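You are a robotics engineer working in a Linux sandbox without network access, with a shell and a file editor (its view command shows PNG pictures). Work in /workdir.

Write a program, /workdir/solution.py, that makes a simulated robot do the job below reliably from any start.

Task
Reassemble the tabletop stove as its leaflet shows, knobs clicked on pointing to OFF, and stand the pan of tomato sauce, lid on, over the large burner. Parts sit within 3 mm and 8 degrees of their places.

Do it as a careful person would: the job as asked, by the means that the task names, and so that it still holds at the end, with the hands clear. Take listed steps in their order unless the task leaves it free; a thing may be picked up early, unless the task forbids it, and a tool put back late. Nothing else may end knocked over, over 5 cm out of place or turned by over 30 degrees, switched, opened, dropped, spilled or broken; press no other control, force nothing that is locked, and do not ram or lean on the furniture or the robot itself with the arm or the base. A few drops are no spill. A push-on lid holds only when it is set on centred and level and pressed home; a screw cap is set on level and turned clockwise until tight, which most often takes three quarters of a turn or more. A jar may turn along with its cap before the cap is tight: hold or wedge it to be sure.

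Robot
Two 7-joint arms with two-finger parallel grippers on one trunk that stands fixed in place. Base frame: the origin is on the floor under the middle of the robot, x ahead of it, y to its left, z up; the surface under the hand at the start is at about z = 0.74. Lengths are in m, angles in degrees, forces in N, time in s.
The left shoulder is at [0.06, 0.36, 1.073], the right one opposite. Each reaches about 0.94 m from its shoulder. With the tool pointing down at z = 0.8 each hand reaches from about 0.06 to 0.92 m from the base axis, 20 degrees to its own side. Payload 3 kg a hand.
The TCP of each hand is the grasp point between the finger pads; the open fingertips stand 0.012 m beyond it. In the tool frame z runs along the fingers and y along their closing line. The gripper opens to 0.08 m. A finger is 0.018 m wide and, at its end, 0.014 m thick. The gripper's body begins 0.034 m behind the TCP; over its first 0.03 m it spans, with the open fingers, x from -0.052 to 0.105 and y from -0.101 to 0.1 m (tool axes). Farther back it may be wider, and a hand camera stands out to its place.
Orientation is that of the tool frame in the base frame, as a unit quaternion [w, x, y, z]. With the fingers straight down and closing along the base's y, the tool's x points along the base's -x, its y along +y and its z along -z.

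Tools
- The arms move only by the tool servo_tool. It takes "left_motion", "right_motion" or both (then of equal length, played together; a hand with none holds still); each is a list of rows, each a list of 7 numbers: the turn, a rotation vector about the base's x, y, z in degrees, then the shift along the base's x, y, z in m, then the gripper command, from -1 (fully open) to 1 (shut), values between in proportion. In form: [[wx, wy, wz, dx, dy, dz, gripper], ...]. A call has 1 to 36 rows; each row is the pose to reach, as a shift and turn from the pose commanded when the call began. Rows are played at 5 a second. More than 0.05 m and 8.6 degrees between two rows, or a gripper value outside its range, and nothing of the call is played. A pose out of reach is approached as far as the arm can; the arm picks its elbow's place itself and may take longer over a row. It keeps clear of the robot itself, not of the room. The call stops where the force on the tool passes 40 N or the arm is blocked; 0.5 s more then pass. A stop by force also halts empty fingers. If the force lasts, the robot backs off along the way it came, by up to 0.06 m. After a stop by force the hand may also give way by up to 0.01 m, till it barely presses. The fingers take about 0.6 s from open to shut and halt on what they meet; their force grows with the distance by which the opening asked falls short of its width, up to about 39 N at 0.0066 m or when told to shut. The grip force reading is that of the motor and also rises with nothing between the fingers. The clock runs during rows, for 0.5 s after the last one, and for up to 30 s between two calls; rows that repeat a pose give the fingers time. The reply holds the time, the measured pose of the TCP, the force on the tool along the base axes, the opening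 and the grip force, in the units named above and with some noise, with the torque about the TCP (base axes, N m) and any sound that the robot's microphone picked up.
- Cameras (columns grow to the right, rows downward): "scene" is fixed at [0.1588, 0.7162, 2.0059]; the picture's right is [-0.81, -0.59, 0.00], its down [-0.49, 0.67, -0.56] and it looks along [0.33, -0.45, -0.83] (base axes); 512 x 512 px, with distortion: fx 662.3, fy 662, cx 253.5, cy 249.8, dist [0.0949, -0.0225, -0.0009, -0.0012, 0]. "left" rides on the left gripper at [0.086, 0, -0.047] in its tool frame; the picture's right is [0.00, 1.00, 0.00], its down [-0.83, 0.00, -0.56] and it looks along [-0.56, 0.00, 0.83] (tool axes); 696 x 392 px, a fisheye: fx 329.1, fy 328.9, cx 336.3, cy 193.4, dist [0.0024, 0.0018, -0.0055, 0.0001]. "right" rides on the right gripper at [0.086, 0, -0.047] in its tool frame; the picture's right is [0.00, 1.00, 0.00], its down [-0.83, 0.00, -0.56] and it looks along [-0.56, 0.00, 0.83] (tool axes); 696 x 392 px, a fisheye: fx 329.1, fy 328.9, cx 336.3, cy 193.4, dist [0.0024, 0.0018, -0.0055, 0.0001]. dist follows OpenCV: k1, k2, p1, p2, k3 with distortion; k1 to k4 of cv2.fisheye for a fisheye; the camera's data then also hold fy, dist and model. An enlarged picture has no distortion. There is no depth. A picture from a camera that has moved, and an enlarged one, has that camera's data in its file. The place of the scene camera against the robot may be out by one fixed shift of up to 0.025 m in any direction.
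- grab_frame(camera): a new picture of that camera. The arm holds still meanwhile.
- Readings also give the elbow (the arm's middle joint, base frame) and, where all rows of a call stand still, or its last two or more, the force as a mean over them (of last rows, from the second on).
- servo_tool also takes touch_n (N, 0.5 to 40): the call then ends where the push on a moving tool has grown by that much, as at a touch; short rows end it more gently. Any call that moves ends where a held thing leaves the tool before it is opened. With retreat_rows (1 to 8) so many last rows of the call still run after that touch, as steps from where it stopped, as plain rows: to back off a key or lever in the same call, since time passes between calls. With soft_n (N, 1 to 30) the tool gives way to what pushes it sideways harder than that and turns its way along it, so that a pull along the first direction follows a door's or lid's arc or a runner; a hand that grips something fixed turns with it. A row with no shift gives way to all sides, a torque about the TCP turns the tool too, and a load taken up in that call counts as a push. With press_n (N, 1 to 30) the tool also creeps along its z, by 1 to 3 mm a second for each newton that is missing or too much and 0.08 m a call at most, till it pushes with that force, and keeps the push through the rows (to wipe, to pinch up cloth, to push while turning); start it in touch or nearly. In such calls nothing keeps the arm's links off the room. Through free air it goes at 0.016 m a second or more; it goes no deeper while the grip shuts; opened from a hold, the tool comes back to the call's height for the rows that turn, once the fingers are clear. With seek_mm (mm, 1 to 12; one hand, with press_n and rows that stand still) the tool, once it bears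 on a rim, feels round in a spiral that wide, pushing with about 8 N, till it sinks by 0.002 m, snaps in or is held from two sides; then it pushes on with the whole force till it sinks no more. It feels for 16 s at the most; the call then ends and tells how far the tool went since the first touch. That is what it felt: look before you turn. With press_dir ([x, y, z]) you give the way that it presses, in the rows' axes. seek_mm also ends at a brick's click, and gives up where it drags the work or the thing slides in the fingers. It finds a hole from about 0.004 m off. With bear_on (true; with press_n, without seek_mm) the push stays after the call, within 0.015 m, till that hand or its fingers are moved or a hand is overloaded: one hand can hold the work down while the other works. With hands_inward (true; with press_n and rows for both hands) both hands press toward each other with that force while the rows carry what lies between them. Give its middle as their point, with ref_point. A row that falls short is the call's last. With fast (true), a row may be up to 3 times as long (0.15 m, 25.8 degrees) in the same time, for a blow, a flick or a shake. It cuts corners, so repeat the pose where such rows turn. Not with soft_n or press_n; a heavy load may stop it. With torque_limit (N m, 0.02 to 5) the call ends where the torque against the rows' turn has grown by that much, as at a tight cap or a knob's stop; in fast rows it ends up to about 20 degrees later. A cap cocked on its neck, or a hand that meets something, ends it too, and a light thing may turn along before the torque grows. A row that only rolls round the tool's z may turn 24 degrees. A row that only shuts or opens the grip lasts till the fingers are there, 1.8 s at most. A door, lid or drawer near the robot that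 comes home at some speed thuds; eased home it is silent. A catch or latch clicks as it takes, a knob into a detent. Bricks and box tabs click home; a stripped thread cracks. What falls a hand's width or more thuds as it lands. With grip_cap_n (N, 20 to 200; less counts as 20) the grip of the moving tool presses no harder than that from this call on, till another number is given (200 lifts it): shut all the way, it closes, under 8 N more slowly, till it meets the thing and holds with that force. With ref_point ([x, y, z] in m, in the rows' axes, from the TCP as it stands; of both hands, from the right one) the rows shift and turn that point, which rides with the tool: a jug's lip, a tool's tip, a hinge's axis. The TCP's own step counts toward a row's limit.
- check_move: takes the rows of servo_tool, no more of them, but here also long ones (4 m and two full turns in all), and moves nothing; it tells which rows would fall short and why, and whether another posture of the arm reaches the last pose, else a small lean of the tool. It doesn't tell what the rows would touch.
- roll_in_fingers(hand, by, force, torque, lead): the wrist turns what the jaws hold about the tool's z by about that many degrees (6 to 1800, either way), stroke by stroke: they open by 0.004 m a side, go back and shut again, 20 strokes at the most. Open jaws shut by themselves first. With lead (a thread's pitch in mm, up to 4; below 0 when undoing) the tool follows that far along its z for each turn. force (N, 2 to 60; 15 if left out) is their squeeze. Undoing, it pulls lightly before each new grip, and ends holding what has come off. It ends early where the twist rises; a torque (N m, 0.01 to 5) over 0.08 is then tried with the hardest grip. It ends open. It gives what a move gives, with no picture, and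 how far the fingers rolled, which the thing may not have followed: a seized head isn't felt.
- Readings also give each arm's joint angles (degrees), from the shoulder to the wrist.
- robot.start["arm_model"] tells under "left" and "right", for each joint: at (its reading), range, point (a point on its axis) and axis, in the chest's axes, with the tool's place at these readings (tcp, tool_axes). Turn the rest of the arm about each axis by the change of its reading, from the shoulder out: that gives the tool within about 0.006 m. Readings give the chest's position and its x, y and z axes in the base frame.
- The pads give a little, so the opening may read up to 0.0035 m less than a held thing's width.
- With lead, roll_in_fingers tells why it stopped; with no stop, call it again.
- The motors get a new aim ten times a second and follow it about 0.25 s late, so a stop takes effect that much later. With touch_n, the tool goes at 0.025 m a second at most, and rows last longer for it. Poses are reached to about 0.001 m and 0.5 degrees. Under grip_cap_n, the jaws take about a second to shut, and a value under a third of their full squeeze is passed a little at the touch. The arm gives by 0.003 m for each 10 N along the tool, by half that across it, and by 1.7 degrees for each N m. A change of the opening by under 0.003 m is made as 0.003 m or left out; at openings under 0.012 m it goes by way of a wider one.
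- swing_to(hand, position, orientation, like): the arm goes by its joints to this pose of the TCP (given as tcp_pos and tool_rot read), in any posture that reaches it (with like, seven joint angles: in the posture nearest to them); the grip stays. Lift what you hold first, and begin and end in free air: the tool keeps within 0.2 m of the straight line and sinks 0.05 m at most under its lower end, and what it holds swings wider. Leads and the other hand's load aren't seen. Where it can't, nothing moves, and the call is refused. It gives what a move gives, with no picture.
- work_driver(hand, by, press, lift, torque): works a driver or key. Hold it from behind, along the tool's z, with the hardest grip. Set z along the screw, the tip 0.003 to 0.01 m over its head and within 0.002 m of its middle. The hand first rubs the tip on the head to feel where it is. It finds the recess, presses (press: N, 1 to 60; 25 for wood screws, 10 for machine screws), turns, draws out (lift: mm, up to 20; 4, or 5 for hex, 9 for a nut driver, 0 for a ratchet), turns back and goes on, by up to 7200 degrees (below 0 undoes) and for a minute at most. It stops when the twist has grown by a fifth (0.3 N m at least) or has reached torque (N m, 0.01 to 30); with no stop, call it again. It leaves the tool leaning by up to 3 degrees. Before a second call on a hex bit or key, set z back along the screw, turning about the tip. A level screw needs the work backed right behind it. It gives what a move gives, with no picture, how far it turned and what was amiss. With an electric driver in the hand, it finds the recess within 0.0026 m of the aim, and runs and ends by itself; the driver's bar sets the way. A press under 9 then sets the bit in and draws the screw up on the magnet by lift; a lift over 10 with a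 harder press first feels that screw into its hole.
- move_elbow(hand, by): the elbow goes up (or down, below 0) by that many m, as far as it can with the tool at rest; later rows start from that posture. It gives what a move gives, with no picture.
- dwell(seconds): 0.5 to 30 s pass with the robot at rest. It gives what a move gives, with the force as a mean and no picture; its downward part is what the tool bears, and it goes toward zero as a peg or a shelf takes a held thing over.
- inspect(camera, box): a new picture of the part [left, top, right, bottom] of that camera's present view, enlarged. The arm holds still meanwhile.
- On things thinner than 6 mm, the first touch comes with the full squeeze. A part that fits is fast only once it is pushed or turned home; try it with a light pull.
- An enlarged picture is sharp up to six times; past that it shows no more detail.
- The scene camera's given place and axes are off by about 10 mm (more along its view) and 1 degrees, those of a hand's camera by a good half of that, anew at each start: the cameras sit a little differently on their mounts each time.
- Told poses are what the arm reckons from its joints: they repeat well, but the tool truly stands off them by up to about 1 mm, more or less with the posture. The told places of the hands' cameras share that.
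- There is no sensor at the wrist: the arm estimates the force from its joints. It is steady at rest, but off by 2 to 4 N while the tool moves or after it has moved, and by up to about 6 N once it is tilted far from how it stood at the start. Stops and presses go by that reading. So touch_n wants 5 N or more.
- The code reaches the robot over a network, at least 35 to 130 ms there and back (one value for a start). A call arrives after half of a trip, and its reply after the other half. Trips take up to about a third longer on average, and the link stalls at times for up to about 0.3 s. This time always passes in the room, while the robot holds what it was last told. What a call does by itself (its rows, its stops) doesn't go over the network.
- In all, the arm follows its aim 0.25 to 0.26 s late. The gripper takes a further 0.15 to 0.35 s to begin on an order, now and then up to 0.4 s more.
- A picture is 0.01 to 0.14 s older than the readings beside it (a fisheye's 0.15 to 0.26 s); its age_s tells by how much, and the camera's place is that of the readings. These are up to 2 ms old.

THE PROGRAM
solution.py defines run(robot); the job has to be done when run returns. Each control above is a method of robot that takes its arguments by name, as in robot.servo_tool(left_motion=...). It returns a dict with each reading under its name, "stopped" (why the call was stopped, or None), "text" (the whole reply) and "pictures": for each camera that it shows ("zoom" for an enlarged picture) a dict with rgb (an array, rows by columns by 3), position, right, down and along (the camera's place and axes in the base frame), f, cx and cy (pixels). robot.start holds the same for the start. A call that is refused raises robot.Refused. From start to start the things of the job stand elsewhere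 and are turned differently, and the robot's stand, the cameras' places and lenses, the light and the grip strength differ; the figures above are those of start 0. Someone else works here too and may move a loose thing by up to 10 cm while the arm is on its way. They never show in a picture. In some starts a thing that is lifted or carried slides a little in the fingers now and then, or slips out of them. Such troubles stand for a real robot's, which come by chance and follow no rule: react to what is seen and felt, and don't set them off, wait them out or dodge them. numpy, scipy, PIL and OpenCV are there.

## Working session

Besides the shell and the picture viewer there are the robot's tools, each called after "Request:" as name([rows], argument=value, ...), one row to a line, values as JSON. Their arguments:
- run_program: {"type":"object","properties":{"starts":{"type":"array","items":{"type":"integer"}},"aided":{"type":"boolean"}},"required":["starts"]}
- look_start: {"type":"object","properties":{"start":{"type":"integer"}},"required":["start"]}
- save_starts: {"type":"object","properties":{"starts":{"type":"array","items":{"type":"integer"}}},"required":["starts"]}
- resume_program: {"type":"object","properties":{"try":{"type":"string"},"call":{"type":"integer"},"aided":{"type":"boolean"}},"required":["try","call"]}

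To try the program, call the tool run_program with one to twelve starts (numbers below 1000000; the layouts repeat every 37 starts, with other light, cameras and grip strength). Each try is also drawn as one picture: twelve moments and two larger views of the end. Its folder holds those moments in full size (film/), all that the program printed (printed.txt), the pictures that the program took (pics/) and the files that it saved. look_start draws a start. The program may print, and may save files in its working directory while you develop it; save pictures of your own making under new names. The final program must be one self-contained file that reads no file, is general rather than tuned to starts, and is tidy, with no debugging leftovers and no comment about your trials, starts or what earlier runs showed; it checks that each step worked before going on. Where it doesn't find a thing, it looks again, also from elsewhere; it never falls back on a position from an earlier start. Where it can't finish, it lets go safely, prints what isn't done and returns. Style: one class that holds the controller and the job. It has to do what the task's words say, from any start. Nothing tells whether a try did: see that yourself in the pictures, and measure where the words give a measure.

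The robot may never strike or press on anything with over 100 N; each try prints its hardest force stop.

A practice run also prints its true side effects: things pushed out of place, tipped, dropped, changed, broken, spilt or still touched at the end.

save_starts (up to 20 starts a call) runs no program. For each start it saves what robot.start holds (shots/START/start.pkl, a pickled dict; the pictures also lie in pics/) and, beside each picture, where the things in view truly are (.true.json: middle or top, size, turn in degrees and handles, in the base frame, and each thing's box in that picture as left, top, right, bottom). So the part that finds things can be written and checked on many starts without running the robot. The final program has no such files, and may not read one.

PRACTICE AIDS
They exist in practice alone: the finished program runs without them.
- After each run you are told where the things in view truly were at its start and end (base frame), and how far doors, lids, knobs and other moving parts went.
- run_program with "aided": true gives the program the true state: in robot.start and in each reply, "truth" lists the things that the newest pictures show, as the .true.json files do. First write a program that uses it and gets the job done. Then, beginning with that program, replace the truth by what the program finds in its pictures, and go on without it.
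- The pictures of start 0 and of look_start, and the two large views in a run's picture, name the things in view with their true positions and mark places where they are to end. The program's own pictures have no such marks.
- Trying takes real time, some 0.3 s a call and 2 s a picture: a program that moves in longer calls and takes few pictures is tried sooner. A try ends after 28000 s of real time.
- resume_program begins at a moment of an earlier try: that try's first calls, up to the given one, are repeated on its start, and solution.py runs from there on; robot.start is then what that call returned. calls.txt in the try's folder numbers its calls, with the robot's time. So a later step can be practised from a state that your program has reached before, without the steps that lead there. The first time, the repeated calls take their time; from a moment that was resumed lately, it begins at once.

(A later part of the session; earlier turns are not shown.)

```bash
cd /workdir && cat src/b_vision.py src/c_room.py
```

```text
# ---------------------------------------------------------------- seeing

MOUNT = frame(-0.086, 0, 0.047, 0, 55.8) @ np.array([[0, 0, 1, 0], [1, 0, 0, 0], [0, 1, 0, 0], [0, 0, 0, 1.0]])
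RESTING = (5 * MM, 5 * MM, 1 * MM, 0.1, 0.1, 20)  # how far a pose may be off: x, y, z and the turns about them


def view_of(picture, hand_pose, mount, gap):
    """A hand camera's picture, as logarithms of brightness and colour, with what it takes to measure in it."""
    rgb = picture["rgb"].astype(np.float32)
    red, green, blue = np.moveaxis(np.log(rgb + 0.12 * rgb.mean() + 2), -1, 0)
    fisheye = picture.get("model") == "fisheye"
    return Record(image=np.dstack([(red + green + blue) / 3, 1.2 * (red - blue), 1.2 * (red - green)]), rgb=picture["rgb"],
                  focal=np.array([picture["f"], picture.get("fy", picture["f"])]),
                  centre=np.array([picture["cx"], picture["cy"]]) - ((0.55, 0.8) if fisheye else 0.5),
                  lens=np.array(picture["dist"][:4]) if fisheye else None,
                  hand=hand_pose, camera=hand_pose @ mount, fingers=hand_shape(gap)[:6], blurred={})


def project(view, points):
    local = (points - view.camera[:3, 3]) @ view.camera[:3, :3]
    if view.lens is None:
        return local[..., :2] / np.maximum(local[..., 2:], 1e-3) * view.focal + view.centre
    off_axis = norm(local[..., :2], axis=-1, keepdims=True) + 1e-9
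    angle = np.minimum(np.arctan2(off_axis, local[..., 2:]), 1.5)
    angle = angle * np.polyval([*view.lens[::-1], 1], angle ** 2)
    return local[..., :2] / off_axis * angle * view.focal + view.centre


def in_picture(view, pixels):
    height, width = view.image.shape[:2]
    inside = ((pixels > 3) & (pixels < (width - 4, height - 4))).all(-1)
    return inside if view.lens is None else inside & (norm(pixels - view.centre, axis=-1) < 0.47 * width)


def pixel_size(view, point):
    return norm(point - view.camera[:3, 3]) / view.focal[0]


def sample(view, points, blur=0.0):
    """The picture's values at a two-way array of points, blurred over that many pixels."""
    level = int(round(2 * np.log2(max(blur, 0.7))))
    if level not in view.blurred:
        view.blurred[level] = cv2.GaussianBlur(view.image, (0, 0), 2 ** (level / 2))
    pixels = project(view, points).astype(np.float32)
    return cv2.remap(view.blurred[level], pixels[..., 0], pixels[..., 1], cv2.INTER_LINEAR,
                     borderMode=cv2.BORDER_REPLICATE)


def outline(view, solids, pose, others=()):
    """The points of a shape's edges that the view should show, and the direction across the edge at each."""
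    camera = view.camera[:3, 3]
    eye = apply(inv(pose), camera)
    points, tangents, marked = edges(solids, eye)
    across = unit(np.cross(tangents, points - eye))
    beside = first_hit(solids, eye, np.vstack([points, points + 0.4 * MM * across, points - 0.4 * MM * across]))
    straight, left, right = beside.reshape(3, -1)
    keep = (straight > norm(points - eye, axis=1) - 0.4 * MM) & (marked | np.isinf(left) | np.isinf(right))
    points, across = apply(pose, points[keep]), across[keep] @ pose[:3, :3].T
    keep = in_picture(view, project(view, points))
    for other, other_pose in [(view.fingers, view.hand), *others]:
        if keep.any():
            both = np.vstack([points[keep] + 0.8 * MM * across[keep], points[keep] - 0.8 * MM * across[keep]])
            hit = first_hit(other, apply(inv(other_pose), camera), apply(inv(other_pose), both))
            keep[keep] = (hit > norm(both - camera, axis=1) - 2 * MM).reshape(2, -1).all(0)
    return points[keep], across[keep]


def contrast(view, points, across, step):
    """From 0 to 1, how clear an edge the picture has at these points."""
    step = max(step, pixel_size(view, points.reshape(-1, 3).mean(0)))
    blur = 0.5 * step / pixel_size(view, points.reshape(-1, 3).mean(0))
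    change = norm(sample(view, points + step * across, blur) - sample(view, points - step * across, blur), axis=-1)
    return change ** 2 / (change ** 2 + 0.25 ** 2)


def best_shift(views, solids, pose, reach, others=()):
    """The pose, slid by up to reach to where its outline meets most edges."""
    steps = np.linspace(-reach, reach, 25)
    shifts = np.stack(np.meshgrid(steps, steps, 0), -1).reshape(-1, 1, 3)
    score = -norm(shifts[:, 0], axis=1) / reach * 0.01
    for view in views:
        points, across = outline(view, solids, pose, others)
        every = len(points) // 200 + 1
        if len(points):
            score += contrast(view, points[::every] + shifts, across[::every], reach / 12).mean(1)
    return frame(*shifts[score.argmax(), 0]) @ pose


def best_turn(views, solids, pose, turns, others=()):
    """The pose, turned by that of the angles at which its outline meets most edges."""
    def score(turn):
        total = 0
        for view in views:
            points, across = outline(view, solids, pose @ frame(yaw=turn), others)
            if len(points):
                total += (contrast(view, points[None], across, 0.8 * MM) - 0.3).sum()
        return total
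    return pose @ frame(yaw=max(turns, key=score))


def edge_offsets(view, points, across, reach):
    """How far across from each point the picture's edge lies, and from 0 to 1 how clear it is."""
    pixel = pixel_size(view, points.mean(0))
    step = max(reach / 12, 0.7 * pixel)
    count = max(int(round(reach / step)), 4)
    offsets = np.arange(-count - 1, count + 2) * step
    profile = sample(view, points[:, None] + offsets[:, None] * across[:, None], 0.8 * step / pixel)
    slope = norm(profile[:, 2:] - profile[:, :-2], axis=-1)
    offsets, rows = offsets[1:-1], np.arange(len(points))
    peaks = np.pad((slope[:, 1:-1] >= slope[:, :-2]) & (slope[:, 1:-1] > slope[:, 2:]), ((0, 0), (1, 1)))
    best = (peaks * np.sqrt(slope) * np.exp(-0.8 * (offsets / offsets[-1]) ** 2))[:, 1:-1].argmax(1) + 1
    before, peak, after = (slope[rows, best + i] for i in (-1, 0, 1))
    fine = np.clip(0.5 * (after - before) / np.maximum(2 * peak - before - after, 1e-6), -0.5, 0.5)
    return offsets[best] + fine * step, peaks[rows, best] * peak ** 2 / (peak ** 2 + 0.06 ** 2)


def fit(views, solids, pose, spread=RESTING, others=(), reaches=(2.5, 1.5, 1.0, 0.7, 0.5), pivot=None):
    """Settle a shape's outline onto the edges in the views.

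    The spread tells how far the pose may be off, along and about the axes of the pivot (the shape's
    own frame if there is none). Gives the pose, the share of the outline that was found, the number
    of points looked for, and the information that the pictures hold about the pose.
    """
    pivot = pose if pivot is None else pivot
    prior = np.diag(np.r_[spread[:3], np.radians(spread[3:])] ** -2)
    shape_in_pivot, twist = inv(pivot) @ pose, np.zeros(6)
    for reach in np.multiply(reaches, MM):
        rows, offsets, clear, noise = [np.zeros((0, 6))], [[]], [[]], [[]]
        moved = pivot @ twisted(twist)
        for view in views:
            points, across = outline(view, solids, moved @ shape_in_pivot, others)
            if len(points):
                offset, strength = edge_offsets(view, points, across, reach)
                way = across @ moved[:3, :3]
                rows.append(np.c_[way, np.cross(apply(inv(moved), points), way)])
                offsets.append(offset)
                clear.append(strength)
                noise.append(np.full(len(points), max(0.2 * reach, 0.6 * pixel_size(view, points.mean(0)))))
        rows, offsets, clear, noise = (np.concatenate(part) for part in (rows, offsets, clear, noise))
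        change = np.zeros(6)
        for scale in (3, 2, 1, 1, 1):
            miss = (offsets - rows @ change) / noise
            weighted = rows.T * clear / (1 + (miss / scale) ** 2) / noise ** 2 / 8
            information = weighted @ rows
            change = np.linalg.solve(information + prior, weighted @ offsets - prior @ twist)
        twist += change
    found = (clear * np.exp(-(miss / 3) ** 2)).sum() / max(len(clear), 1)
    return Record(pose=pivot @ twisted(twist) @ shape_in_pivot, found=found, points=len(clear), information=information)


def calibrate(views, fits):
    """The correction to a camera's mount that makes all views agree on where the stove is, and that pose."""
    play = np.diag(np.r_[[0.25 * MM] * 3, [np.radians(0.06)] * 3] ** 2)
    weights = [np.linalg.cholesky(inv(inv(one.information + np.eye(6)) + play)).T for one in fits]

    def misfit(x):
        correction, stove = twisted(x[:6]), fits[0].pose @ twisted(x[6:])
        seen = [view.camera @ correction @ inv(view.camera) @ one.pose for view, one in zip(views, fits)]
        errors = [weight @ twist_of(inv(stove) @ pose) for weight, pose in zip(weights, seen)]
        level = np.r_[(stove[2, 3] - TABLE - STOVE_HEIGHT) / MM, stove[2, :2] / 0.002]
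        return np.concatenate([*errors, level, x[:6] / 0.02])

    result = least_squares(misfit, np.zeros(12), loss="soft_l1", f_scale=2.0, x_scale=1e-3)
    return twisted(result.x[:6]), fits[0].pose @ twisted(result.x[6:]), np.sqrt(np.mean(result.fun ** 2))


# ---------------------------------------------------------------- keeping clear

CELL = 2 * MM
MAP_CORNER, MAP_SHAPE = np.array([0.3, -0.72]), (395, 730)
MARGINS = np.array([2, 4, 7, 11, 18]) * MM
COUNTER_Y, COUNTER_TOP, WALL_X = -0.675, 0.92, 1.07
LEAFLET_SLOPE, LEAFLET_HEIGHT, CLUTTER_HEIGHT = 2.15, 0.29, 0.025


def footprints(shapes):
    """A map of the heights that the shapes reach."""
    heights = np.zeros(MAP_SHAPE, np.float32)
    pieces = [apply(pose, edges([solid], spacing=6 * MM)[0] if solid.radius else skin([solid], 1.0))
              for solids, pose in shapes for solid in solids]
    for piece in sorted(pieces, key=lambda points: points[:, 2].max()):
        corners = np.round((piece[:, 1::-1] - MAP_CORNER[::-1]) / CELL * 16).astype(np.int32)
        cv2.fillConvexPoly(heights, cv2.convexHull(corners), float(piece[:, 2].max()), shift=4)
    return heights


def relief(shapes, clutter):
    """Maps of the height of all that stands on and by the table, one grown by each of the margins."""
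    x, y = MAP_CORNER[:, None, None] + CELL * np.indices(MAP_SHAPE)
    heights = np.max([footprints(shapes), (TABLE + clutter) * (clutter > 0), COUNTER_TOP * (y < COUNTER_Y), 2 * (x > WALL_X)], 0)
    cells = np.arange(-9, 10) * CELL
    return [cv2.dilate(heights.astype(np.float32), np.uint8(np.hypot(cells[:, None], cells) <= margin + 1e-6)) + 0.7 * margin
            for margin in MARGINS]


def heights_under(heights, points):
    cells = np.clip(np.round((points[..., :2] - MAP_CORNER) / CELL).astype(int), 0, np.subtract(MAP_SHAPE, 1))
    return heights[cells[..., 0], cells[..., 1]]


def clearance(maps, poses, points):
    """For each pose, the widest margin that all its points keep; 0 if they keep none."""
    kept, left = np.zeros(len(poses)), np.arange(len(poses))
    for margin, heights in zip(MARGINS, maps):
        placed = apply(poses[left], points)
        left = left[(placed[..., 2] > heights_under(heights, placed)).all(1)]
        kept[left] = margin
    return kept


def routes(hand, start, goal, maps, points):
    """Ways between two stances, best first: up, over everything, down. Each leg is an array of stances."""
    along = np.linspace(0, 1, 41)[:, None]
    found = []
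    for bow in (0, 0.05, 0.1, 0.17, 0.25, 0.33):
        over = start + along * (goal - start)
        over[:, :2] -= bow * np.sin(np.pi * along) * unit(over[:, :2] - SHOULDERS[hand][:2])
        placed = apply(frame_of(over), points)
        floor = np.maximum(heights_under(maps[-1], placed), TABLE + 0.015)
        needed = over[:, 2] + (floor - placed[..., 2]).max(1)
        over[:, 2] = np.linspace(max(start[2], needed.max()), max(goal[2], needed.max()), len(over))
        legs = [np.linspace(start, over[0], 5), over, np.linspace(over[-1], goal, 5)]
        slack = posture(hand, frame_of(np.vstack(legs))).slack
        short = min(0.5, slack[0], slack[-1]) - slack.min()
        cost = 10 * max(short, 0) + bow + 2 * max(needed.max() - 0.93, 0)
        found.append(Record(legs=legs, cost=cost, reachable=slack.min() > min(-0.3, slack[0] - 0.1)))
    return sorted(found, key=lambda route: route.cost)
```

```bash
cd /workdir && cat src/d_find.py src/e_plan.py
```

```text
# ---------------------------------------------------------------- finding things

COLOURS = ("grey", "dark", "pale", "brass", "red")

# What gives each kind away from above: a ring of a colour, with its height and radii in mm.
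LOOKS = {"tube": ("brass", 14, 0, 6), "knob": ("dark", 11, 0, 16), "stand": ("dark", 4, 53, 61),
         "pan": ("red", 21, 0, 62), "lid": ("grey", 7, 62, 72),
         **{f"{size} crown": ("pale", 14, 8, r) for size, (r, _) in SIZES.items()},
         **{f"{size} cap": ("dark", 8, 0, r) for size, (r, _) in SIZES.items()}}
SYMMETRY = {"knob": 360, "stand": 90, "pan": 360, **{f"{size} crown": 360 for size in SIZES}}  # the others are round


def ramp(values, low, high):
    return np.clip((values - low) / (high - low), 0, 1)


def colours(values, wood):
    """From 0 to 1, how much of each colour a picture's values have, against those of the bare table."""
    bright, warm, red = np.moveaxis(values - wood, -1, 0)
    grey, dim, red = ramp(-warm, 0.15, 0.4), ramp(-bright, 0.35, 0.65), ramp(red, 0.35, 0.6)
    return dict(zip(COLOURS, (grey, grey * dim, grey * (1 - dim), ramp(warm, 0.12, 0.4) * (1 - red), red)))


def top_view(view, height, corner, shape, cell, shapes=()):
    """The picture laid out on a level plane, x down its rows, and how well it shows each place there."""
    points = np.dstack([*(np.reshape(corner, (2, 1, 1)) + cell * np.indices(shape)), np.full(shape, height)])
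    hidden = np.zeros(view.image.shape[:2], np.uint8)
    for solids, pose, rim in [*((*shape, 7) for shape in shapes), (view.fingers, view.hand, 41)]:
        own = np.zeros_like(hidden)
        for solid in solids:
            cv2.fillConvexPoly(own, cv2.convexHull(project(view, apply(pose, edges([solid])[0])).astype(np.int32)), 1)
        hidden |= cv2.dilate(own, np.ones((rim, rim)))
    pixels = project(view, points).astype(np.float32)
    shown = in_picture(view, pixels) & (cv2.remap(hidden, pixels[..., 0], pixels[..., 1], cv2.INTER_NEAREST) == 0)
    steepness = unit(view.camera[:3, 3] - points)[..., 2]
    values = sample(view, points, 0.5 * cell / pixel_size(view, np.r_[view.camera[:2, 3], height]))
    return values, (shown * (steepness > 0.35) * steepness ** 4).astype(np.float32)


def spot_stove(view):
    """The likeliest pose of the stove in a view: a pale top with three dark burners on the wood."""
    cell, corner, height = 5 * MM, np.array([0.2, -0.65]), TABLE + STOVE_HEIGHT
    image, shown = top_view(view, height, corner, (160, 230), cell)
    image[shown == 0] = np.median(image[shown > 0], 0)
    grid = np.dstack([*(np.indices((111, 111)) - 55) * cell, np.zeros((111, 111))])
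    best = Record(score=-1)
    for yaw in np.arange(-45, 46, 3):
        x, y, _ = np.moveaxis(apply(frame(yaw=-yaw), grid), -1, 0) / MM
        beyond = np.maximum(abs(x) - 105, abs(y) - 220)
        burner = np.min([np.hypot(x - BURNER_X, y - at) for _, at in SIZES.values()], 0)
        patterns = [(1, beyond > 0, beyond < 35), (0, np.digitize(burner, (23, 52)), beyond < -5)]
        score = sum(cv2.matchTemplate(np.ascontiguousarray(image[..., channel]), pattern.astype(np.float32),
                                      cv2.TM_CCOEFF_NORMED, mask=mask.astype(np.float32)).clip(-1, 1)
                    for channel, pattern, mask in patterns)
        peak = np.unravel_index(np.nan_to_num(score, nan=-1).argmax(), score.shape)
        if score[peak] > best.score:
            best = Record(score=score[peak], pose=frame(*corner + cell * np.add(peak, 55), height, yaw))
    return best


def table_colours(view, height, shapes):
    """Maps of the colours that a view shows at a height over the table, and of how well it shows them."""
    values, shown = top_view(view, TABLE + height, MAP_CORNER, MAP_SHAPE, CELL, shapes)
    seen = values[shown > 0]
    counts, bins = np.histogram(seen[:, 1], np.arange(0.5, 1.5, 0.05))
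    wood = np.median(seen[abs(seen[:, 1] - bins[counts.argmax()]) < 0.15], 0)
    return colours(values, wood), shown


def hints(views, kind, shapes, count):
    """The places on the table that look most like a kind of part, with their scores from 0 to 1."""
    colour, height, inner, outer = LOOKS[kind]
    maps = [table_colours(view, height * MM, shapes) for view in views]
    shown = sum(weights for _, weights in maps)
    likeness = sum(found[colour] * weights for found, weights in maps) / (shown + 1e-6)
    around = max(outer + 10, 36)
    cells = np.arange(-around, around + 1, CELL / MM)
    radius = np.hypot(cells[:, None], cells)
    score, found = np.zeros(MAP_SHAPE, np.float32), []
    for weight, low, high in ((1, inner, outer), (-2, outer + 2, around), (-0.7, inner - 10, inner - 2)):
        kernel = ((low <= radius) & (radius <= high)).astype(np.float32)
        kernel /= max(kernel.sum(), 1)
        score += weight * cv2.filter2D(likeness, -1, kernel) / np.maximum(cv2.filter2D(np.sign(shown), -1, kernel), 0.6)
    for _ in range(count):
        peak = np.unravel_index(score.argmax(), score.shape)
        if score[peak] > 0.2:
            found.append((score[peak], MAP_CORNER + CELL * np.array(peak)))
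        cv2.circle(score, peak[::-1], int((outer + 6) * MM / CELL), 0, -1)
    return found


def clutter(views, shapes):
    """A map of the heights of whatever else is on the table.

    Small things are taken to be low; large ones, like a leaflet, to lean back from their near edge.
    """
    maps = [table_colours(view, 4 * MM, shapes) for view in views]
    foreign = np.array([np.where(shown > 0, found["grey"] + found["brass"] + found["red"], np.nan) for found, shown in maps])
    y = MAP_CORNER[1] + CELL * np.arange(MAP_SHAPE[1])
    taken = np.uint8((np.fmin.reduce(foreign) > 0.5) & (y > COUNTER_Y + 0.03))
    taken = cv2.morphologyEx(taken, cv2.MORPH_OPEN, np.ones((3, 3)))
    large = cv2.morphologyEx(cv2.morphologyEx(taken, cv2.MORPH_CLOSE, np.ones((7, 7))), cv2.MORPH_OPEN, np.ones((25, 50)))
    depth = np.cumsum(np.maximum.accumulate(large), axis=0) * CELL
    return np.maximum(taken * CLUTTER_HEIGHT, np.minimum(depth * LEAFLET_SLOPE, LEAFLET_HEIGHT))


def settle(views, kind, pose, others, reach=8 * MM):
    """Fit a part that stands within reach of a pose, however it is turned."""
    solids = SHAPES[kind]
    round_part = [solid for solid in solids if solid.radius]
    pose = best_shift(views, round_part, pose, reach, others)
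    if kind in SYMMETRY:
        pose = fit(views, round_part, pose, others=others, reaches=(2.5, 1.5)).pose
        pose = best_turn(views, solids, pose, np.arange(0, SYMMETRY[kind], 2 if kind == "pan" else 5), others)
    return fit(views, solids, pose, others=others)


def best_views(views, point, shapes, count=3):
    """The nearest of the views that show a point."""
    def shows(view):
        eye = view.camera[:3, 3]
        return in_picture(view, project(view, point)) and all(
            first_hit(solids, apply(inv(pose), eye), apply(inv(pose), point[None]))[0] > norm(point - eye)
            for solids, pose in [(view.fingers, view.hand), *shapes])
    return sorted(filter(shows, views), key=lambda view: norm(point - view.camera[:3, 3]))[:count]


# ---------------------------------------------------------------- choosing grips

HOVER = 0.07
FINGER_PLAY = 8 * MM  # how much wider than a part the fingers come down
STOPOVERS = [(0.42, 0.12), (0.42, -0.02), (0.42, -0.16), (0.4, 0.26), (0.38, -0.3)]
PITCHES = (-8, -4, 0, 4, 8, 12, 16, 20, 25, 30, 35, 40)


def grips(width, low, yaws=(0,), cost=0.0, pitches=PITCHES, at=(0, 0), stiff=1.0, lead=0):
    """Ways to hold a part: the hand's poses in the part's frame, and what each costs.

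    The fingers close on a width at a spot given by radius and bearing, their lowest corner low above
    the part's underside. The stiffer the grip, the less the hand likes to lean; when it does, it
    bears on the part up to lead nearer to that corner. These lengths are in mm.
    """
    yaw, pitch = (np.ravel(values) for values in np.meshgrid(yaws, pitches))
    lean = np.sin(np.radians(pitch))
    tip = frame(at[0] * MM, 0, (low + (9 - lead * abs(lean)) * abs(lean)) * MM, yaw, pitch)
    return Record(width=width * MM, poses=frame(yaw=at[1]) @ tip @ frame(-lead * MM * lean, 0, 12 * MM),
                  cost=cost + stiff * ((pitch - 3) / 25) ** 2)


def crown_grips(r):
    """Best is a grip that shows the fork to the camera, and none may pinch the fork's side."""
    beside = np.arange(-50, 51, 10)
    return [grips(2 * r, 2, beside), grips(2 * r, 2, beside + 180, cost=1.5),
            grips(2 * r, 1.5, np.arange(125, 236, 5), cost=3, pitches=(28, 31, 34, 37), lead=-6)]


GRIPS = {
    "tube": [grips(14, 14.5, lead=10)],
    **{f"{size} crown": crown_grips(r) for size, (r, _) in SIZES.items()},
    **{f"{size} cap": [grips(2 * r, 1.5, stiff=2, lead=10)] for size, (r, _) in SIZES.items()},
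    "knob": [grips(11.2, 13.7, (0, 180)), grips(28.5, 13.7, (-90, 90), cost=3)],
    "stand": [grips(6, 40.5, (180,), at=(40, 45)), grips(6, 40.5, (0,), cost=0.5, at=(40, 45))],
    "pan": [grips(20, 16, pitches=(33,), at=(92, 0), stiff=0)],
    "lid": [grips(27.5, 23)],
}


def raised(pose, height):
    return frame(z=height) @ pose


def effort(hand, poses, width, maps):
    """What it costs to have the open hand at these poses, infinite where it cannot be, and its yaw there."""
    arm, lifted = posture(hand, poses), posture(hand, raised(poses, HOVER))
    slack = np.minimum(arm.slack, lifted.slack)
    able = (slack > 0) & (abs(arm.yaw - lifted.yaw) < 1)
    able[able] = clearance(maps, frame(*arm.wrist[able].T), skin([ring(45, (-45, 0))], 0.02)) > 0
    room = clearance(maps, poses[able], skin(hand_shape(width + FINGER_PLAY), 4 * MM))
    sight = clearance(maps, poses[able], np.linspace(MOUNT[:3, 3], (-0.035, 0, 0.01), 12))
    cost = np.full(slack.shape, np.inf)
    cost[able] = np.where(room > 0, 3 * MM / (room + 1e-9), np.inf) + 1.5 * (sight == 0)
    return cost + np.maximum(2 - slack, 0) ** 2 / 3, arm.yaw


def load_points(kind, hold, gap):
    """Points that cover a hand and the part that it holds."""
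    return np.vstack([skin(hand_shape(gap), 6 * MM), apply(hold, skin(SHAPES[kind], 6 * MM))])


def plan_carry(kind, origin, target, maps):
    """The best way to take a part from one pose to another in one grip: the hand and its two poses."""
    turns = frame(yaw=np.arange(0, 360, SYMMETRY.get(kind, 10)))
    options = []
    for hand, ways in product(HANDS, GRIPS[kind]):
        takes, puts = (pose @ turns @ ways.poses[:, None] for pose in (origin, target))
        (take, take_yaw), (put, put_yaw) = (effort(hand, poses, ways.width, maps) for poses in (takes, puts))
        cost = ways.cost[:, None, None] + take[:, :, None] + put[:, None] + abs(take_yaw[:, :, None] - put_yaw[:, None]) / 300
        for way, i, j in zip(*np.unravel_index(np.argsort(cost, None)[:4], cost.shape)):
            options.append(Record(cost=cost[way, i, j], hand=hand, width=ways.width, take=takes[way, i],
                                  origin=origin, target=target @ turns[j] @ inv(turns[i]), put=puts[way, j]))
    for option in sorted((option for option in options if option.cost < np.inf), key=lambda option: option.cost):
        ends = [stance_for(option.hand, raised(pose, 0.03)) for pose in (option.take, option.put)]
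        if routes(option.hand, *ends, maps, load_points(kind, inv(option.take) @ origin, option.width))[0].reachable:
            return option
    return Record(cost=np.inf)


def plan_stopover(kind, origin, target, maps):
    """The best carry to a free spot on the table from where one more carry gets the part to its target."""
    yaw, best = stance_of(target)[3], Record(cost=np.inf)
    spots = frame(*np.transpose(STOPOVERS), TABLE, yaw)
    free = clearance(maps, raised(spots, 0.02), skin(SHAPES[kind], 6 * MM)) == MARGINS[-1]
    for spot in spots[free]:
        second = plan_carry(kind, spot, target, maps)
        if second.cost < best.cost:
            first = plan_carry(kind, origin, spot, maps)
            if first.cost + second.cost < best.cost:
                best = Record(**{**vars(first), "cost": first.cost + second.cost})
    return best


def plan_swing(pan, turn, maps, maps_with_pan):
    """The best way to push the pan's handle round by an angle with shut fingers: the hand and its poses."""
    side = np.sign(turn)
    radius, slant, pitch = (np.ravel(values) for values in np.meshgrid(
        np.arange(100, 165, 10) * MM, np.arange(-50, 51, 10), PITCHES[2:]))
    # The fingers' lowest edge passes 8 mm under the handle's top, 4 mm clear of its side.
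    clear = (13 + 14 * abs(np.sin(np.radians(slant))) + 8 * np.tan(np.radians(pitch))) * MM
    ways = frame(radius, -side * clear, 33 * MM, side * 90 + slant, pitch) @ frame(-9 * MM, 0, 12 * MM)
    poses = pan @ frame(yaw=np.linspace(0, turn + 2 * side, 6)) @ ways[:, None]
    best = Record(cost=np.inf)
    for hand in HANDS:
        cost, yaw = effort(hand, poses, -FINGER_PLAY, maps)
        cost = cost.max(1) + 15 * (0.16 - radius) + abs(slant) / 40 + pitch / 50
        cost[abs(np.diff(yaw)).max(1) > 90] = np.inf
        cost[clearance(maps_with_pan, raised(poses[:, 0], 8 * MM), skin(hand_shape(0), 4 * MM)) == 0] = np.inf
        if cost.min() < best.cost:
            best = Record(cost=cost.min(), hand=hand, poses=poses[cost.argmin()], dbg=(radius[cost.argmin()], slant[cost.argmin()], pitch[cost.argmin()], np.isfinite(cost).sum()))
    return best
```

```bash
cd /workdir && cat src/f_job.py
```

```text
# ---------------------------------------------------------------- the job

PARKED = {"left": (0.36, 0.58, 1.05, 0, 0), "right": (0.36, -0.56, 1.07, 0, 0)}
LOOKOUTS = {"right": [(0.5, -0.12), (0.76, -0.12), (0.73, -0.4), (0.44, -0.42)],
            "left": [(0.46, 0.3), (0.74, 0.38), (0.76, 0.1)]}
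LOOKOUT_HEIGHT = 0.99
OPEN = 0.08
KIT = [*["tube", "knob", "stand"] * 3, "pan", "lid", *(f"{size} {name}" for size in SIZES for name in ("crown", "cap"))]
HANDLE_BEARING = 110  # of the pan on the stove, as the leaflet draws it
STOPOVER_COST = 1.0
ARM_GIVE = 0.3 * MM  # for each newton
IN_HAND = (1 * MM, 0.7 * MM, 1.5 * MM, 1.5, 4, 4)


class Trouble(Exception):
    """A step did not work out."""


class StoveJob:
    """Drives the two arms through the steps of the leaflet."""

    def __init__(self, robot):
        self.robot = robot
        self.readings = dict(robot.start)
        self.grip = {hand: OPEN for hand in HANDS}
        self.mount = {hand: MOUNT for hand in HANDS}
        self.stove = Record(kind="stove", pose=None, place=None)
        self.parts = [Record(kind=kind, pose=None, place=None) for kind in KIT]
        self.clutter = np.zeros(MAP_SHAPE)
        self.hand = "right"
        self.held = None

    # ------------------------------------------------------------ moving the working hand

    def pose(self, hand=None):
        hand = hand or self.hand
        w, x, y, z = self.readings[f"{hand}_tool_rot"]
        pose = frame(*self.readings[f"{hand}_tcp_pos"])
        pose[:3, :3] = Rotation.from_quat([x, y, z, w]).as_matrix() * [-1, 1, -1]
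        return pose

    def gap(self):
        return self.readings[f"{self.hand}_finger_gap"]

    def push(self):
        return self.readings[f"{self.hand}_contact_force"][2]

    def use(self, hand):
        """Go on with this hand, once the other is parked."""
        other = HANDS[hand == "left"]
        if norm(self.pose(other)[:3, 3] - PARKED[other][:3]) > 0.02:
            self.hand = other
            self.travel(frame(*PARKED[other]))
        self.hand = hand

    def play(self, poses, **guards):
        """Play one row for each pose. Gives the reply."""
        start = self.pose()
        command = float(np.clip(1 - 2 * self.grip[self.hand] / OPEN, -1, 1))
        turns = Rotation.from_matrix(poses[:, :3, :3] @ start[:3, :3].T).as_rotvec(degrees=True)
        rows = [[*row, command] for row in np.c_[turns, poses[:, :3, 3] - start[:3, 3]].tolist()]
        reply = self.robot.servo_tool(**{f"{self.hand}_motion": rows}, **guards)
        self.readings.update(reply)
        if reply["stopped"] or reply.get("heard"): log("   !", reply["stopped"], reply.get("heard"))  # dbg
        return reply

    def follow(self, leg, pace=1.0, rest=0):
        """Move through a run of stances, easing in and out, then rest for some rows."""
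        steps = np.diff(leg, axis=0)
        rows = np.maximum(norm(steps[:, :3], axis=1) / 0.045, norm(steps[:, 3:], axis=1) / 7) * 1.3 / pace
        rows = np.r_[0, np.cumsum(rows + 1e-9)]
        for start, end in pairwise(np.linspace(0, rows[-1], int(rows[-1] // 30) + 2)):
            time = np.linspace(0, 1, int(end - start) + 2)[1:]
            reached = start + (end - start) * np.r_[time - 0.3 * np.sin(2 * np.pi * time) / (2 * np.pi), np.ones(rest)]
            stances = np.column_stack([np.interp(reached, rows, column) for column in leg.T])
            reply = self.play(frame_of(stances))
            self.feel_hold()
            miss = twist_of(inv(frame_of(stances[-1])) @ self.pose())
            if norm(miss[:3]) > 3 * MM: log("   miss", (miss[:3] / MM).round(1), np.degrees(miss[3:]).round(1))  # dbg
            if reply["stopped"] and (norm(miss[:3]) > 5 * MM or norm(miss[3:]) > np.radians(3)):
                raise Trouble(f"the {self.hand} arm was stopped: {reply['stopped']}")

    def move(self, pose, pace=1.0, rest=0):
        """Move straight to a pose nearby."""
        start, goal = stance_of(self.pose()), stance_of(pose)
        goal[3] = start[3] + wrap(goal[3] - start[3])
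        self.follow(np.array([start, goal]), pace, rest)

    def travel(self, pose, pace=1.0, rest=0):
        """Bring the hand, with what it holds, to a pose by a way that is clear."""
        points = skin(hand_shape(max(self.gap(), self.grip[self.hand])), 6 * MM)
        if self.held:
            points = load_points(self.held.part.kind, self.held.pose, self.gap())
        ends = [stance_for(self.hand, end) for end in (self.pose(), pose)]
        route = routes(self.hand, *ends, self.obstacles(), points)[0]
        legs = [leg for leg in route.legs if abs(leg[-1] - leg[0]).max() > 3 * MM] or route.legs[-1:]
        for leg in legs:
            self.follow(leg, pace, rest if leg is legs[-1] else 0)

    def lower(self, pose, step, touch, press=0.0):
        """Sink to a pose, lining up over it first, and press that far past it for a moment.

        A touch ends the move. Gives how far above the pose the hand has stayed.
        """
        start, goal, free = stance_of(self.pose()), stance_of(pose), self.push()
        goal[3] = start[3] + wrap(goal[3] - start[3])
        count = int(np.clip((start[2] - goal[2] + press) / step + 1, 3, 34))
        stances = np.tile(goal, (count + 1, 1))
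        stances[0] = (start + goal) / 2
        stances[:, 2] = np.r_[np.linspace(start[2], goal[2] - press, count + 1)[1:], goal[2] - press]
        self.play(frame_of(stances), touch_n=touch)
        self.feel_hold()
        short, push = self.pose()[2, 3] - goal[2], self.push() - free
        log("   short", round(short / MM, 1), "off", ((self.pose() - pose)[:2, 3] / MM).round(1), "push", round(push, 1))  # dbg
        if push > 6:
            self.play(np.tile(raised(self.pose(), (push - 3) * ARM_GIVE), (2, 1, 1)))
            log("   eased", round((self.pose()[2, 3] - goal[2]) / MM, 1), round(self.push() - free, 1))  # dbg
        return short

    def set_grip(self, gap):
        self.grip[self.hand] = gap
        self.play(np.tile(self.pose(), (3, 1, 1)))

    def feel_hold(self):
        if self.held and self.gap() < self.held.gap - 3 * MM:
            kind, self.held = self.held.part.kind, None
            raise Trouble(f"the {kind} slipped out of the fingers")

    def scene(self, *without):
        """The shapes and poses of all things that stand somewhere."""
        return [(SHAPES[thing.kind], thing.pose) for thing in [self.stove, *self.parts]
                if thing.pose is not None and not any(thing is other for other in without)]

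    def around(self, point, *without):
        """The things that may hide a point from a camera nearby."""
        return [(solids, pose) for solids, pose in self.scene(*without) if solids is STOVE or norm(pose[:3, 3] - point) < 0.22]

    def obstacles(self, *without):
        return relief(self.scene(*without), self.clutter)

    # ------------------------------------------------------------ looking

    def look(self, points=None):
        """A picture from the hand's camera: its whole view, or enlarged round some points."""
        hand, pose = self.hand, self.pose()
        if points is None:
            picture = self.robot.grab_frame(camera=hand)["pictures"][hand]
        else:
            whole = view_of(self.robot.start["pictures"][hand], pose, self.mount[hand], 0)
            size = np.array(whole.image.shape[1::-1])
            pixels = np.clip(project(whole, points), 0, size)
            half = int(np.clip(np.ptp(pixels, axis=0).max() / 2 + 15, 58, size[1] // 2))
            middle = np.clip((pixels.min(0) + pixels.max(0)) / 2, half, size - half).astype(int)
            picture = self.robot.inspect(camera=hand, box=np.r_[middle - half, middle + half].tolist())["pictures"]["zoom"]
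        return view_of(picture, pose, self.mount[hand], self.gap())

    def facing(self, point, distance, yaw, pitch=0.0):
        """The pose of the hand whose camera looks straight at a point."""
        turned = frame(yaw=yaw, pitch=pitch)
        return frame(*point - apply(turned @ self.mount[self.hand], np.array([0, 0, distance]))) @ turned

    def calibrate(self):
        """Measure how the hand's camera sits on its mount, and where the stove is, from views of the stove."""
        side = 1 if self.hand == "left" else -1
        views, fits = [], []
        for y, distance, yaw, pitch in ((-0.07, 0.22, -20, 0), (0.09, 0.2, -20, 25), (0.07, 0.22, 55, 0),
                                        (0.12, 0.2, -100, 0), (0.0, 0.22, -190, 12), (0.07, 0.32, -110, 0)):
            point = apply(self.stove.pose, np.array([-0.01, side * y, 0]))
            self.travel(self.facing(point, distance, side * yaw, pitch), rest=2)
            view = self.look(point + 0.12 * np.vstack([np.eye(3)[:2], -np.eye(3)[:2]]))
            guess = best_shift([view], FITTINGS, self.stove.pose, 0.02)
            found = fit([view], FITTINGS, guess, (0.01, 0.01, 0.01, 1, 1, 3), reaches=(5, 4, 2.5, 1.5, 1, 0.7, 0.5))
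            if found.found > 0.45:
                views.append(view)
                fits.append(found)
        if len(views) < 4:
            raise Trouble(f"the {self.hand} camera cannot make out the stove")
        correction, pose, error = calibrate(views, fits)
        self.mount[self.hand] = self.mount[self.hand] @ correction
        self.stove.pose = frame(*stance_of(pose)[:4])
        log(self.hand, "calibrated", show(pose), round(error, 2), [round(f.found, 2) for f in fits])  # dbg

    def survey(self):
        """Find the stove, the parts and whatever else is on the table."""
        views = []
        for hand, lookouts in LOOKOUTS.items():
            self.use(hand)
            own = []
            for x, y in lookouts:
                self.travel(frame(x, y, LOOKOUT_HEIGHT), rest=2)
                own.append(self.look())
            if self.stove.pose is None:
                self.stove.pose = spot_stove(own[0]).pose
            self.calibrate()
            for view in own:
                view.camera = view.hand @ self.mount[hand]
            views += own
        self.detect(views)
        self.clutter = clutter(views, self.scene())

    def missing(self):
        return [part for part in self.parts if part.pose is None and not (self.held and self.held.part is part)]

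    def detect(self, views):
        """Look for the missing parts on the table."""
        known, candidates = self.scene(), []
        for kind in {part.kind for part in self.missing()}:
            for score, spot in hints(views, kind, known, 2 + KIT.count(kind)):
                near = best_views(views, np.r_[spot, TABLE + LOOKS[kind][1] * MM], known)
                if near:
                    found = settle(near, kind, frame(*spot, TABLE), known)
                    candidates.append(Record(kind=kind, pose=found.pose, found=found.found, score=score * found.found ** 2))
        for candidate in sorted(candidates, key=lambda candidate: -candidate.score):
            wanted = [part for part in self.missing() if part.kind == candidate.kind]
            apart = all(norm(pose[:3, 3] - candidate.pose[:3, 3]) > 0.02 for _, pose in self.scene())
            if wanted and apart and candidate.found > 0.5:
                wanted[0].pose = frame(*candidate.pose[:2, 3], TABLE, stance_of(candidate.pose)[3])
                self.clutter[cv2.dilate(footprints([(SHAPES[candidate.kind], candidate.pose)]), np.ones((21, 21))) > 0] = 0
                log("found", candidate.kind, show(candidate.pose), round(candidate.found, 2), round(candidate.score, 2))  # dbg

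    def notice(self, view):
        """Tell whether a loose part that the view should show has gone from its place."""
        for part in self.parts:
            if part.pose is not None and not part.place and norm(part.pose[:3, 3] - view.camera[:3, 3]) < 0.3:
                others = self.around(part.pose[:3, 3], part)
                if best_views([view], part.pose[:3, 3] + (0, 0, 0.01), others):
                    found = fit([view], SHAPES[part.kind], part.pose, others=others, reaches=(2.5, 1.5, 1))
                    if found.points > 40 and found.found < 0.4:
                        log("   gone", part.kind, found.points, round(found.found, 2))  # dbg
                        part.last, part.pose = part.pose, None
        return bool(self.missing())

    def search(self):
        """Look for the missing parts: first from where the hand is, then from all the lookouts."""
        here = stance_of(self.pose())
        stations = [(self.hand, frame(*here[:2], max(here[2], 0.93), here[3], here[4]))]
        for hand in sorted(HANDS, key=lambda hand: hand != self.hand):
            spots = sorted(LOOKOUTS[hand], key=lambda spot: norm(here[:2] - spot))
            stations += [(hand, frame(*spot, LOOKOUT_HEIGHT)) for spot in spots]
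        views = []
        for hand, pose in stations:
            if self.missing():
                self.use(hand)
                self.grip[hand] = OPEN
                self.travel(pose, rest=2)
                views.append(self.look())
                self.detect(views)
        if self.missing():
            raise Trouble("cannot find the " + " and the ".join(part.kind for part in self.missing()))

    # ------------------------------------------------------------ handling a part

    def take(self, part, plan):
        """Pick a part up."""
        solids, grasp = SHAPES[part.kind], inv(plan.origin) @ plan.take
        self.use(plan.hand)
        self.grip[self.hand] = plan.width + FINGER_PLAY
        self.travel(raised(plan.take, HOVER), rest=2)
        views = [self.look()]
        if self.notice(views[0]):
            raise Trouble("something has been moved")
        others = self.around(part.pose[:3, 3], part)
        found = fit(views, solids, part.pose, others=others)
        log("   above", show(found.pose), round(found.found, 2), found.points)  # dbg
        if found.found < 0.4:
            part.pose = None
            raise Trouble(f"the {part.kind} is not where it was")
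        part.pose = found.pose
        if self.lower(part.pose @ grasp, 5 * MM, 9) > 3 * MM:
            raise Trouble(f"the hand met something on its way down to the {part.kind}")
        views.append(self.look(apply(part.pose, skin(solids, 0.02))))
        near = fit(views[1:], solids, part.pose, others=others)
        if near.points > 40 and near.found < 0.3:
            part.pose = None
            raise Trouble(f"the {part.kind} is not between the fingers")
        found = fit(views, solids, part.pose, (2 * MM, 2 * MM, 2 * MM, 0.3, 0.3, 5), others)
        part.pose = found.pose
        log("   close", show(found.pose), round(near.found, 2), near.points, "off", (twist_of(inv(self.pose()) @ part.pose @ grasp)[:3] / MM).round(1))  # dbg
        if norm((part.pose @ grasp - self.pose())[:3, 3]) > 0.8 * MM:
            self.move(part.pose @ grasp)
        hold = inv(self.pose()) @ part.pose
        hold[1, 3] = inv(grasp)[1, 3]
        self.set_grip(0)
        log("   gap", self.gap(), "of", plan.width)  # dbg
        if abs(self.gap() - plan.width) > 4 * MM:
            raise Trouble(f"the fingers did not close on the {part.kind}")
        self.held, part.pose = Record(part=part, pose=hold, gap=self.gap()), None

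    def measure_hold(self, view):
        """Measure how the part sits in the fingers."""
        found = fit([view], SHAPES[self.held.part.kind], view.hand @ self.held.pose, IN_HAND, pivot=view.hand)
        change = twist_of(inv(view.hand) @ found.pose @ inv(self.held.pose)); log("   hold", (change[:3] / MM).round(1), np.degrees(change[3:]).round(1), round(found.found, 2), found.points)  # dbg
        self.held.pose = inv(view.hand) @ found.pose
        view.fingers = view.fingers + placed(SHAPES[self.held.part.kind], self.held.pose)

    def measure_base(self, place, views, *without):
        """Measure where the thing stands that a place is on. Gives the share of its marks that was found."""
        base, target = place.base, place.base.pose @ place.pose
        others = self.around(target[:3, 3], base, *without)
        spread = (2 * MM, 2 * MM, 1 * MM, 0.05, 0.05, 0.2)
        found = fit(views, place.marks, base.pose, spread, others, pivot=target)
        log("   base", ((found.pose @ place.pose - target)[:3, 3] / MM).round(1), round(found.found, 2), found.points)  # dbg
        if found.found > 0.4:
            for part in self.parts:
                if part.place and base is self.stove:
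                    part.pose = found.pose @ inv(base.pose) @ part.pose
            base.pose = found.pose
        return found.found

    def hand_for(self, target):
        """The pose of the hand that has the held part at a target."""
        turned = frame(0, 0, 0, *stance_of(target @ inv(self.held.pose))[3:])
        return frame(*target[:3, 3] - apply(turned, self.held.pose[:3, 3])) @ turned

    def put(self, place, plan):
        """Set the held part into its place, or onto the table, and let go."""
        part, solids = self.held.part, SHAPES[self.held.part.kind]
        seat = inv(place.base.pose) @ plan.target if place else None
        target, depth, views = plan.target, place.depth if place else 0.0, []
        pace = 0.45 if part.kind == "pan" else 0.9
        self.move(raised(self.pose(), 0.02), pace / 3)
        for height in (0.04, 0.005) if place else (0.012,):
            goal = raised(self.hand_for(target), depth + height)
            (self.move if views else self.travel)(goal, pace / 3 if views else pace, rest=2)
            points = apply(self.pose() @ self.held.pose, skin(solids, 0.02))
            if place:
                points = np.vstack([points, apply(place.base.pose, skin(place.marks, 0.02))])
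            views.append(self.look(points))
            self.measure_hold(views[-1])
            if place:
                if self.measure_base(place, views) < 0.4:
                    raise Trouble(f"the place for the {part.kind} is not where it was")
                target = place.base.pose @ seat
        goal = self.hand_for(target)
        short = self.lower(goal, 1.5 * MM, *((30, 10 * MM) if place and part.kind == "knob" else (9, 1.5 * MM)))
        if short > 3 * MM:
            raise Trouble(f"the {part.kind} does not go home")
        self.held, part.pose = None, target
        self.set_grip(plan.width + FINGER_PLAY)
        self.move(raised(self.pose(), 0.02), 0.2)
        self.move(raised(self.pose(), HOVER - 0.02), rest=2)
        if place:
            self.check(part, place, seat)

    def check(self, part, place, seat):
        """See whether a part sits in its place, and if so count it as fitted."""
        solids = SHAPES[part.kind]
        view = self.look(np.vstack([apply(part.pose, skin(solids, 0.02)), apply(place.base.pose, skin(place.marks, 0.02))]))
        self.measure_base(place, [view])
        target = place.base.pose @ seat
        found = fit([view], solids, target, (3 * MM, 3 * MM, 1 * MM, 2, 2, 5), self.around(target[:3, 3], part))
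        error = twist_of(inv(target) @ found.pose)
        log("   CHECK", part.kind, (error[:3] / MM).round(1), np.degrees(error[3:]).round(1), round(found.found, 2), found.points)  # dbg
        part.pose = found.pose
        if found.found < 0.4 or norm(error[:3]) > 2 * MM or norm(error[3:]) > np.radians(4.5):
            raise Trouble(f"the {part.kind} does not sit right")
        part.place, place.part = place, part

    # ------------------------------------------------------------ the steps

    def leaflet(self):
        """The leaflet's steps, each as the places that it fills.

        A place lies on a base and is known by marks on it; its part slides in over a depth.
        """
        def on_stove(kind, size, height, depth, yaw=0):
            x, marks = (SPINDLE_X, SPINDLES) if kind == "knob" else (BURNER_X, BURNERS)
            return Record(kind=kind, base=self.stove, marks=marks[size], depth=depth * MM, part=None,
                          pose=frame(x * MM, SIZES[size][1] * MM, height * MM, yaw))

        def on_part(kind, below, height, depth):
            base = next(part for part in self.parts if part.kind == below)
            return Record(kind=kind, base=base, marks=SHAPES[below], depth=depth * MM, part=None, pose=frame(z=height * MM))

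        return [[on_stove("tube", size, 3.8, 12) for size in SIZES],
                [on_stove(f"{size} crown", size, 15, 18) for size in SIZES],
                [on_part(f"{size} cap", f"{size} crown", 14, 5) for size in SIZES],
                [on_stove("knob", size, 2, 12) for size in SIZES],
                [on_stove("stand", size, 0, 5) for size in SIZES],
                [on_stove("pan", "large", 52, 3, HANDLE_BEARING)],
                [on_part("lid", "pan", 40.3, 5)]]

    def choose(self, places):
        """Which part to carry next, to which place (none for a stopover on the table), and how."""
        parts = [part for part in self.parts if not part.place and any(part.kind == place.kind for place in places)]
        plans = np.full((len(parts), len(places)), Record(cost=np.inf))
        for i, part in enumerate(parts):
            maps = self.obstacles(part)
            for j, place in enumerate(places):
                if place.kind == part.kind:
                    plans[i, j] = plan_carry(part.kind, part.pose, place.base.pose @ place.pose, maps)
        cost = np.array([[min(plan.cost, 20) + 100 * (part.kind != place.kind) for plan, place in zip(row, places)]
                         for row, part in zip(plans, parts)])
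        i, j = min(zip(*linear_sum_assignment(cost)), key=lambda at: cost[at] + (getattr(plans[at], "hand", None) != self.hand))
        part, place, plan = parts[i], places[j], plans[i, j]
        if plan.cost > 5:
            other = plan_stopover(part.kind, part.pose, place.base.pose @ place.pose, self.obstacles(part))
            if other.cost + STOPOVER_COST < plan.cost:
                place, plan = None, other
        if plan.cost == np.inf:
            raise Trouble(f"there is no way to carry the {part.kind}")
        log(f"{self.readings['time_s']:.0f}s", part.kind, show(part.pose), "->", "place" if place else "stopover", plan.hand, stance_of(plan.take)[3:].round(), stance_of(plan.put).round(3), round(plan.cost, 1))  # dbg
        return part, place, plan

    def run(self):
        self.survey()
        self.search()
        for step in self.leaflet():
            while places := [place for place in step if not place.part]:
                part, place, plan = self.choose(places)
                try:
                    self.take(part, plan)
                    self.put(place, plan)
                except Trouble as trouble:
                    log("TROUBLE", trouble)  # dbg
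                    if self.held or not self.missing(): raise
                    self.search()
        self.travel(frame(*PARKED[self.hand]))


def run(robot):
    StoveJob(robot).run()
```

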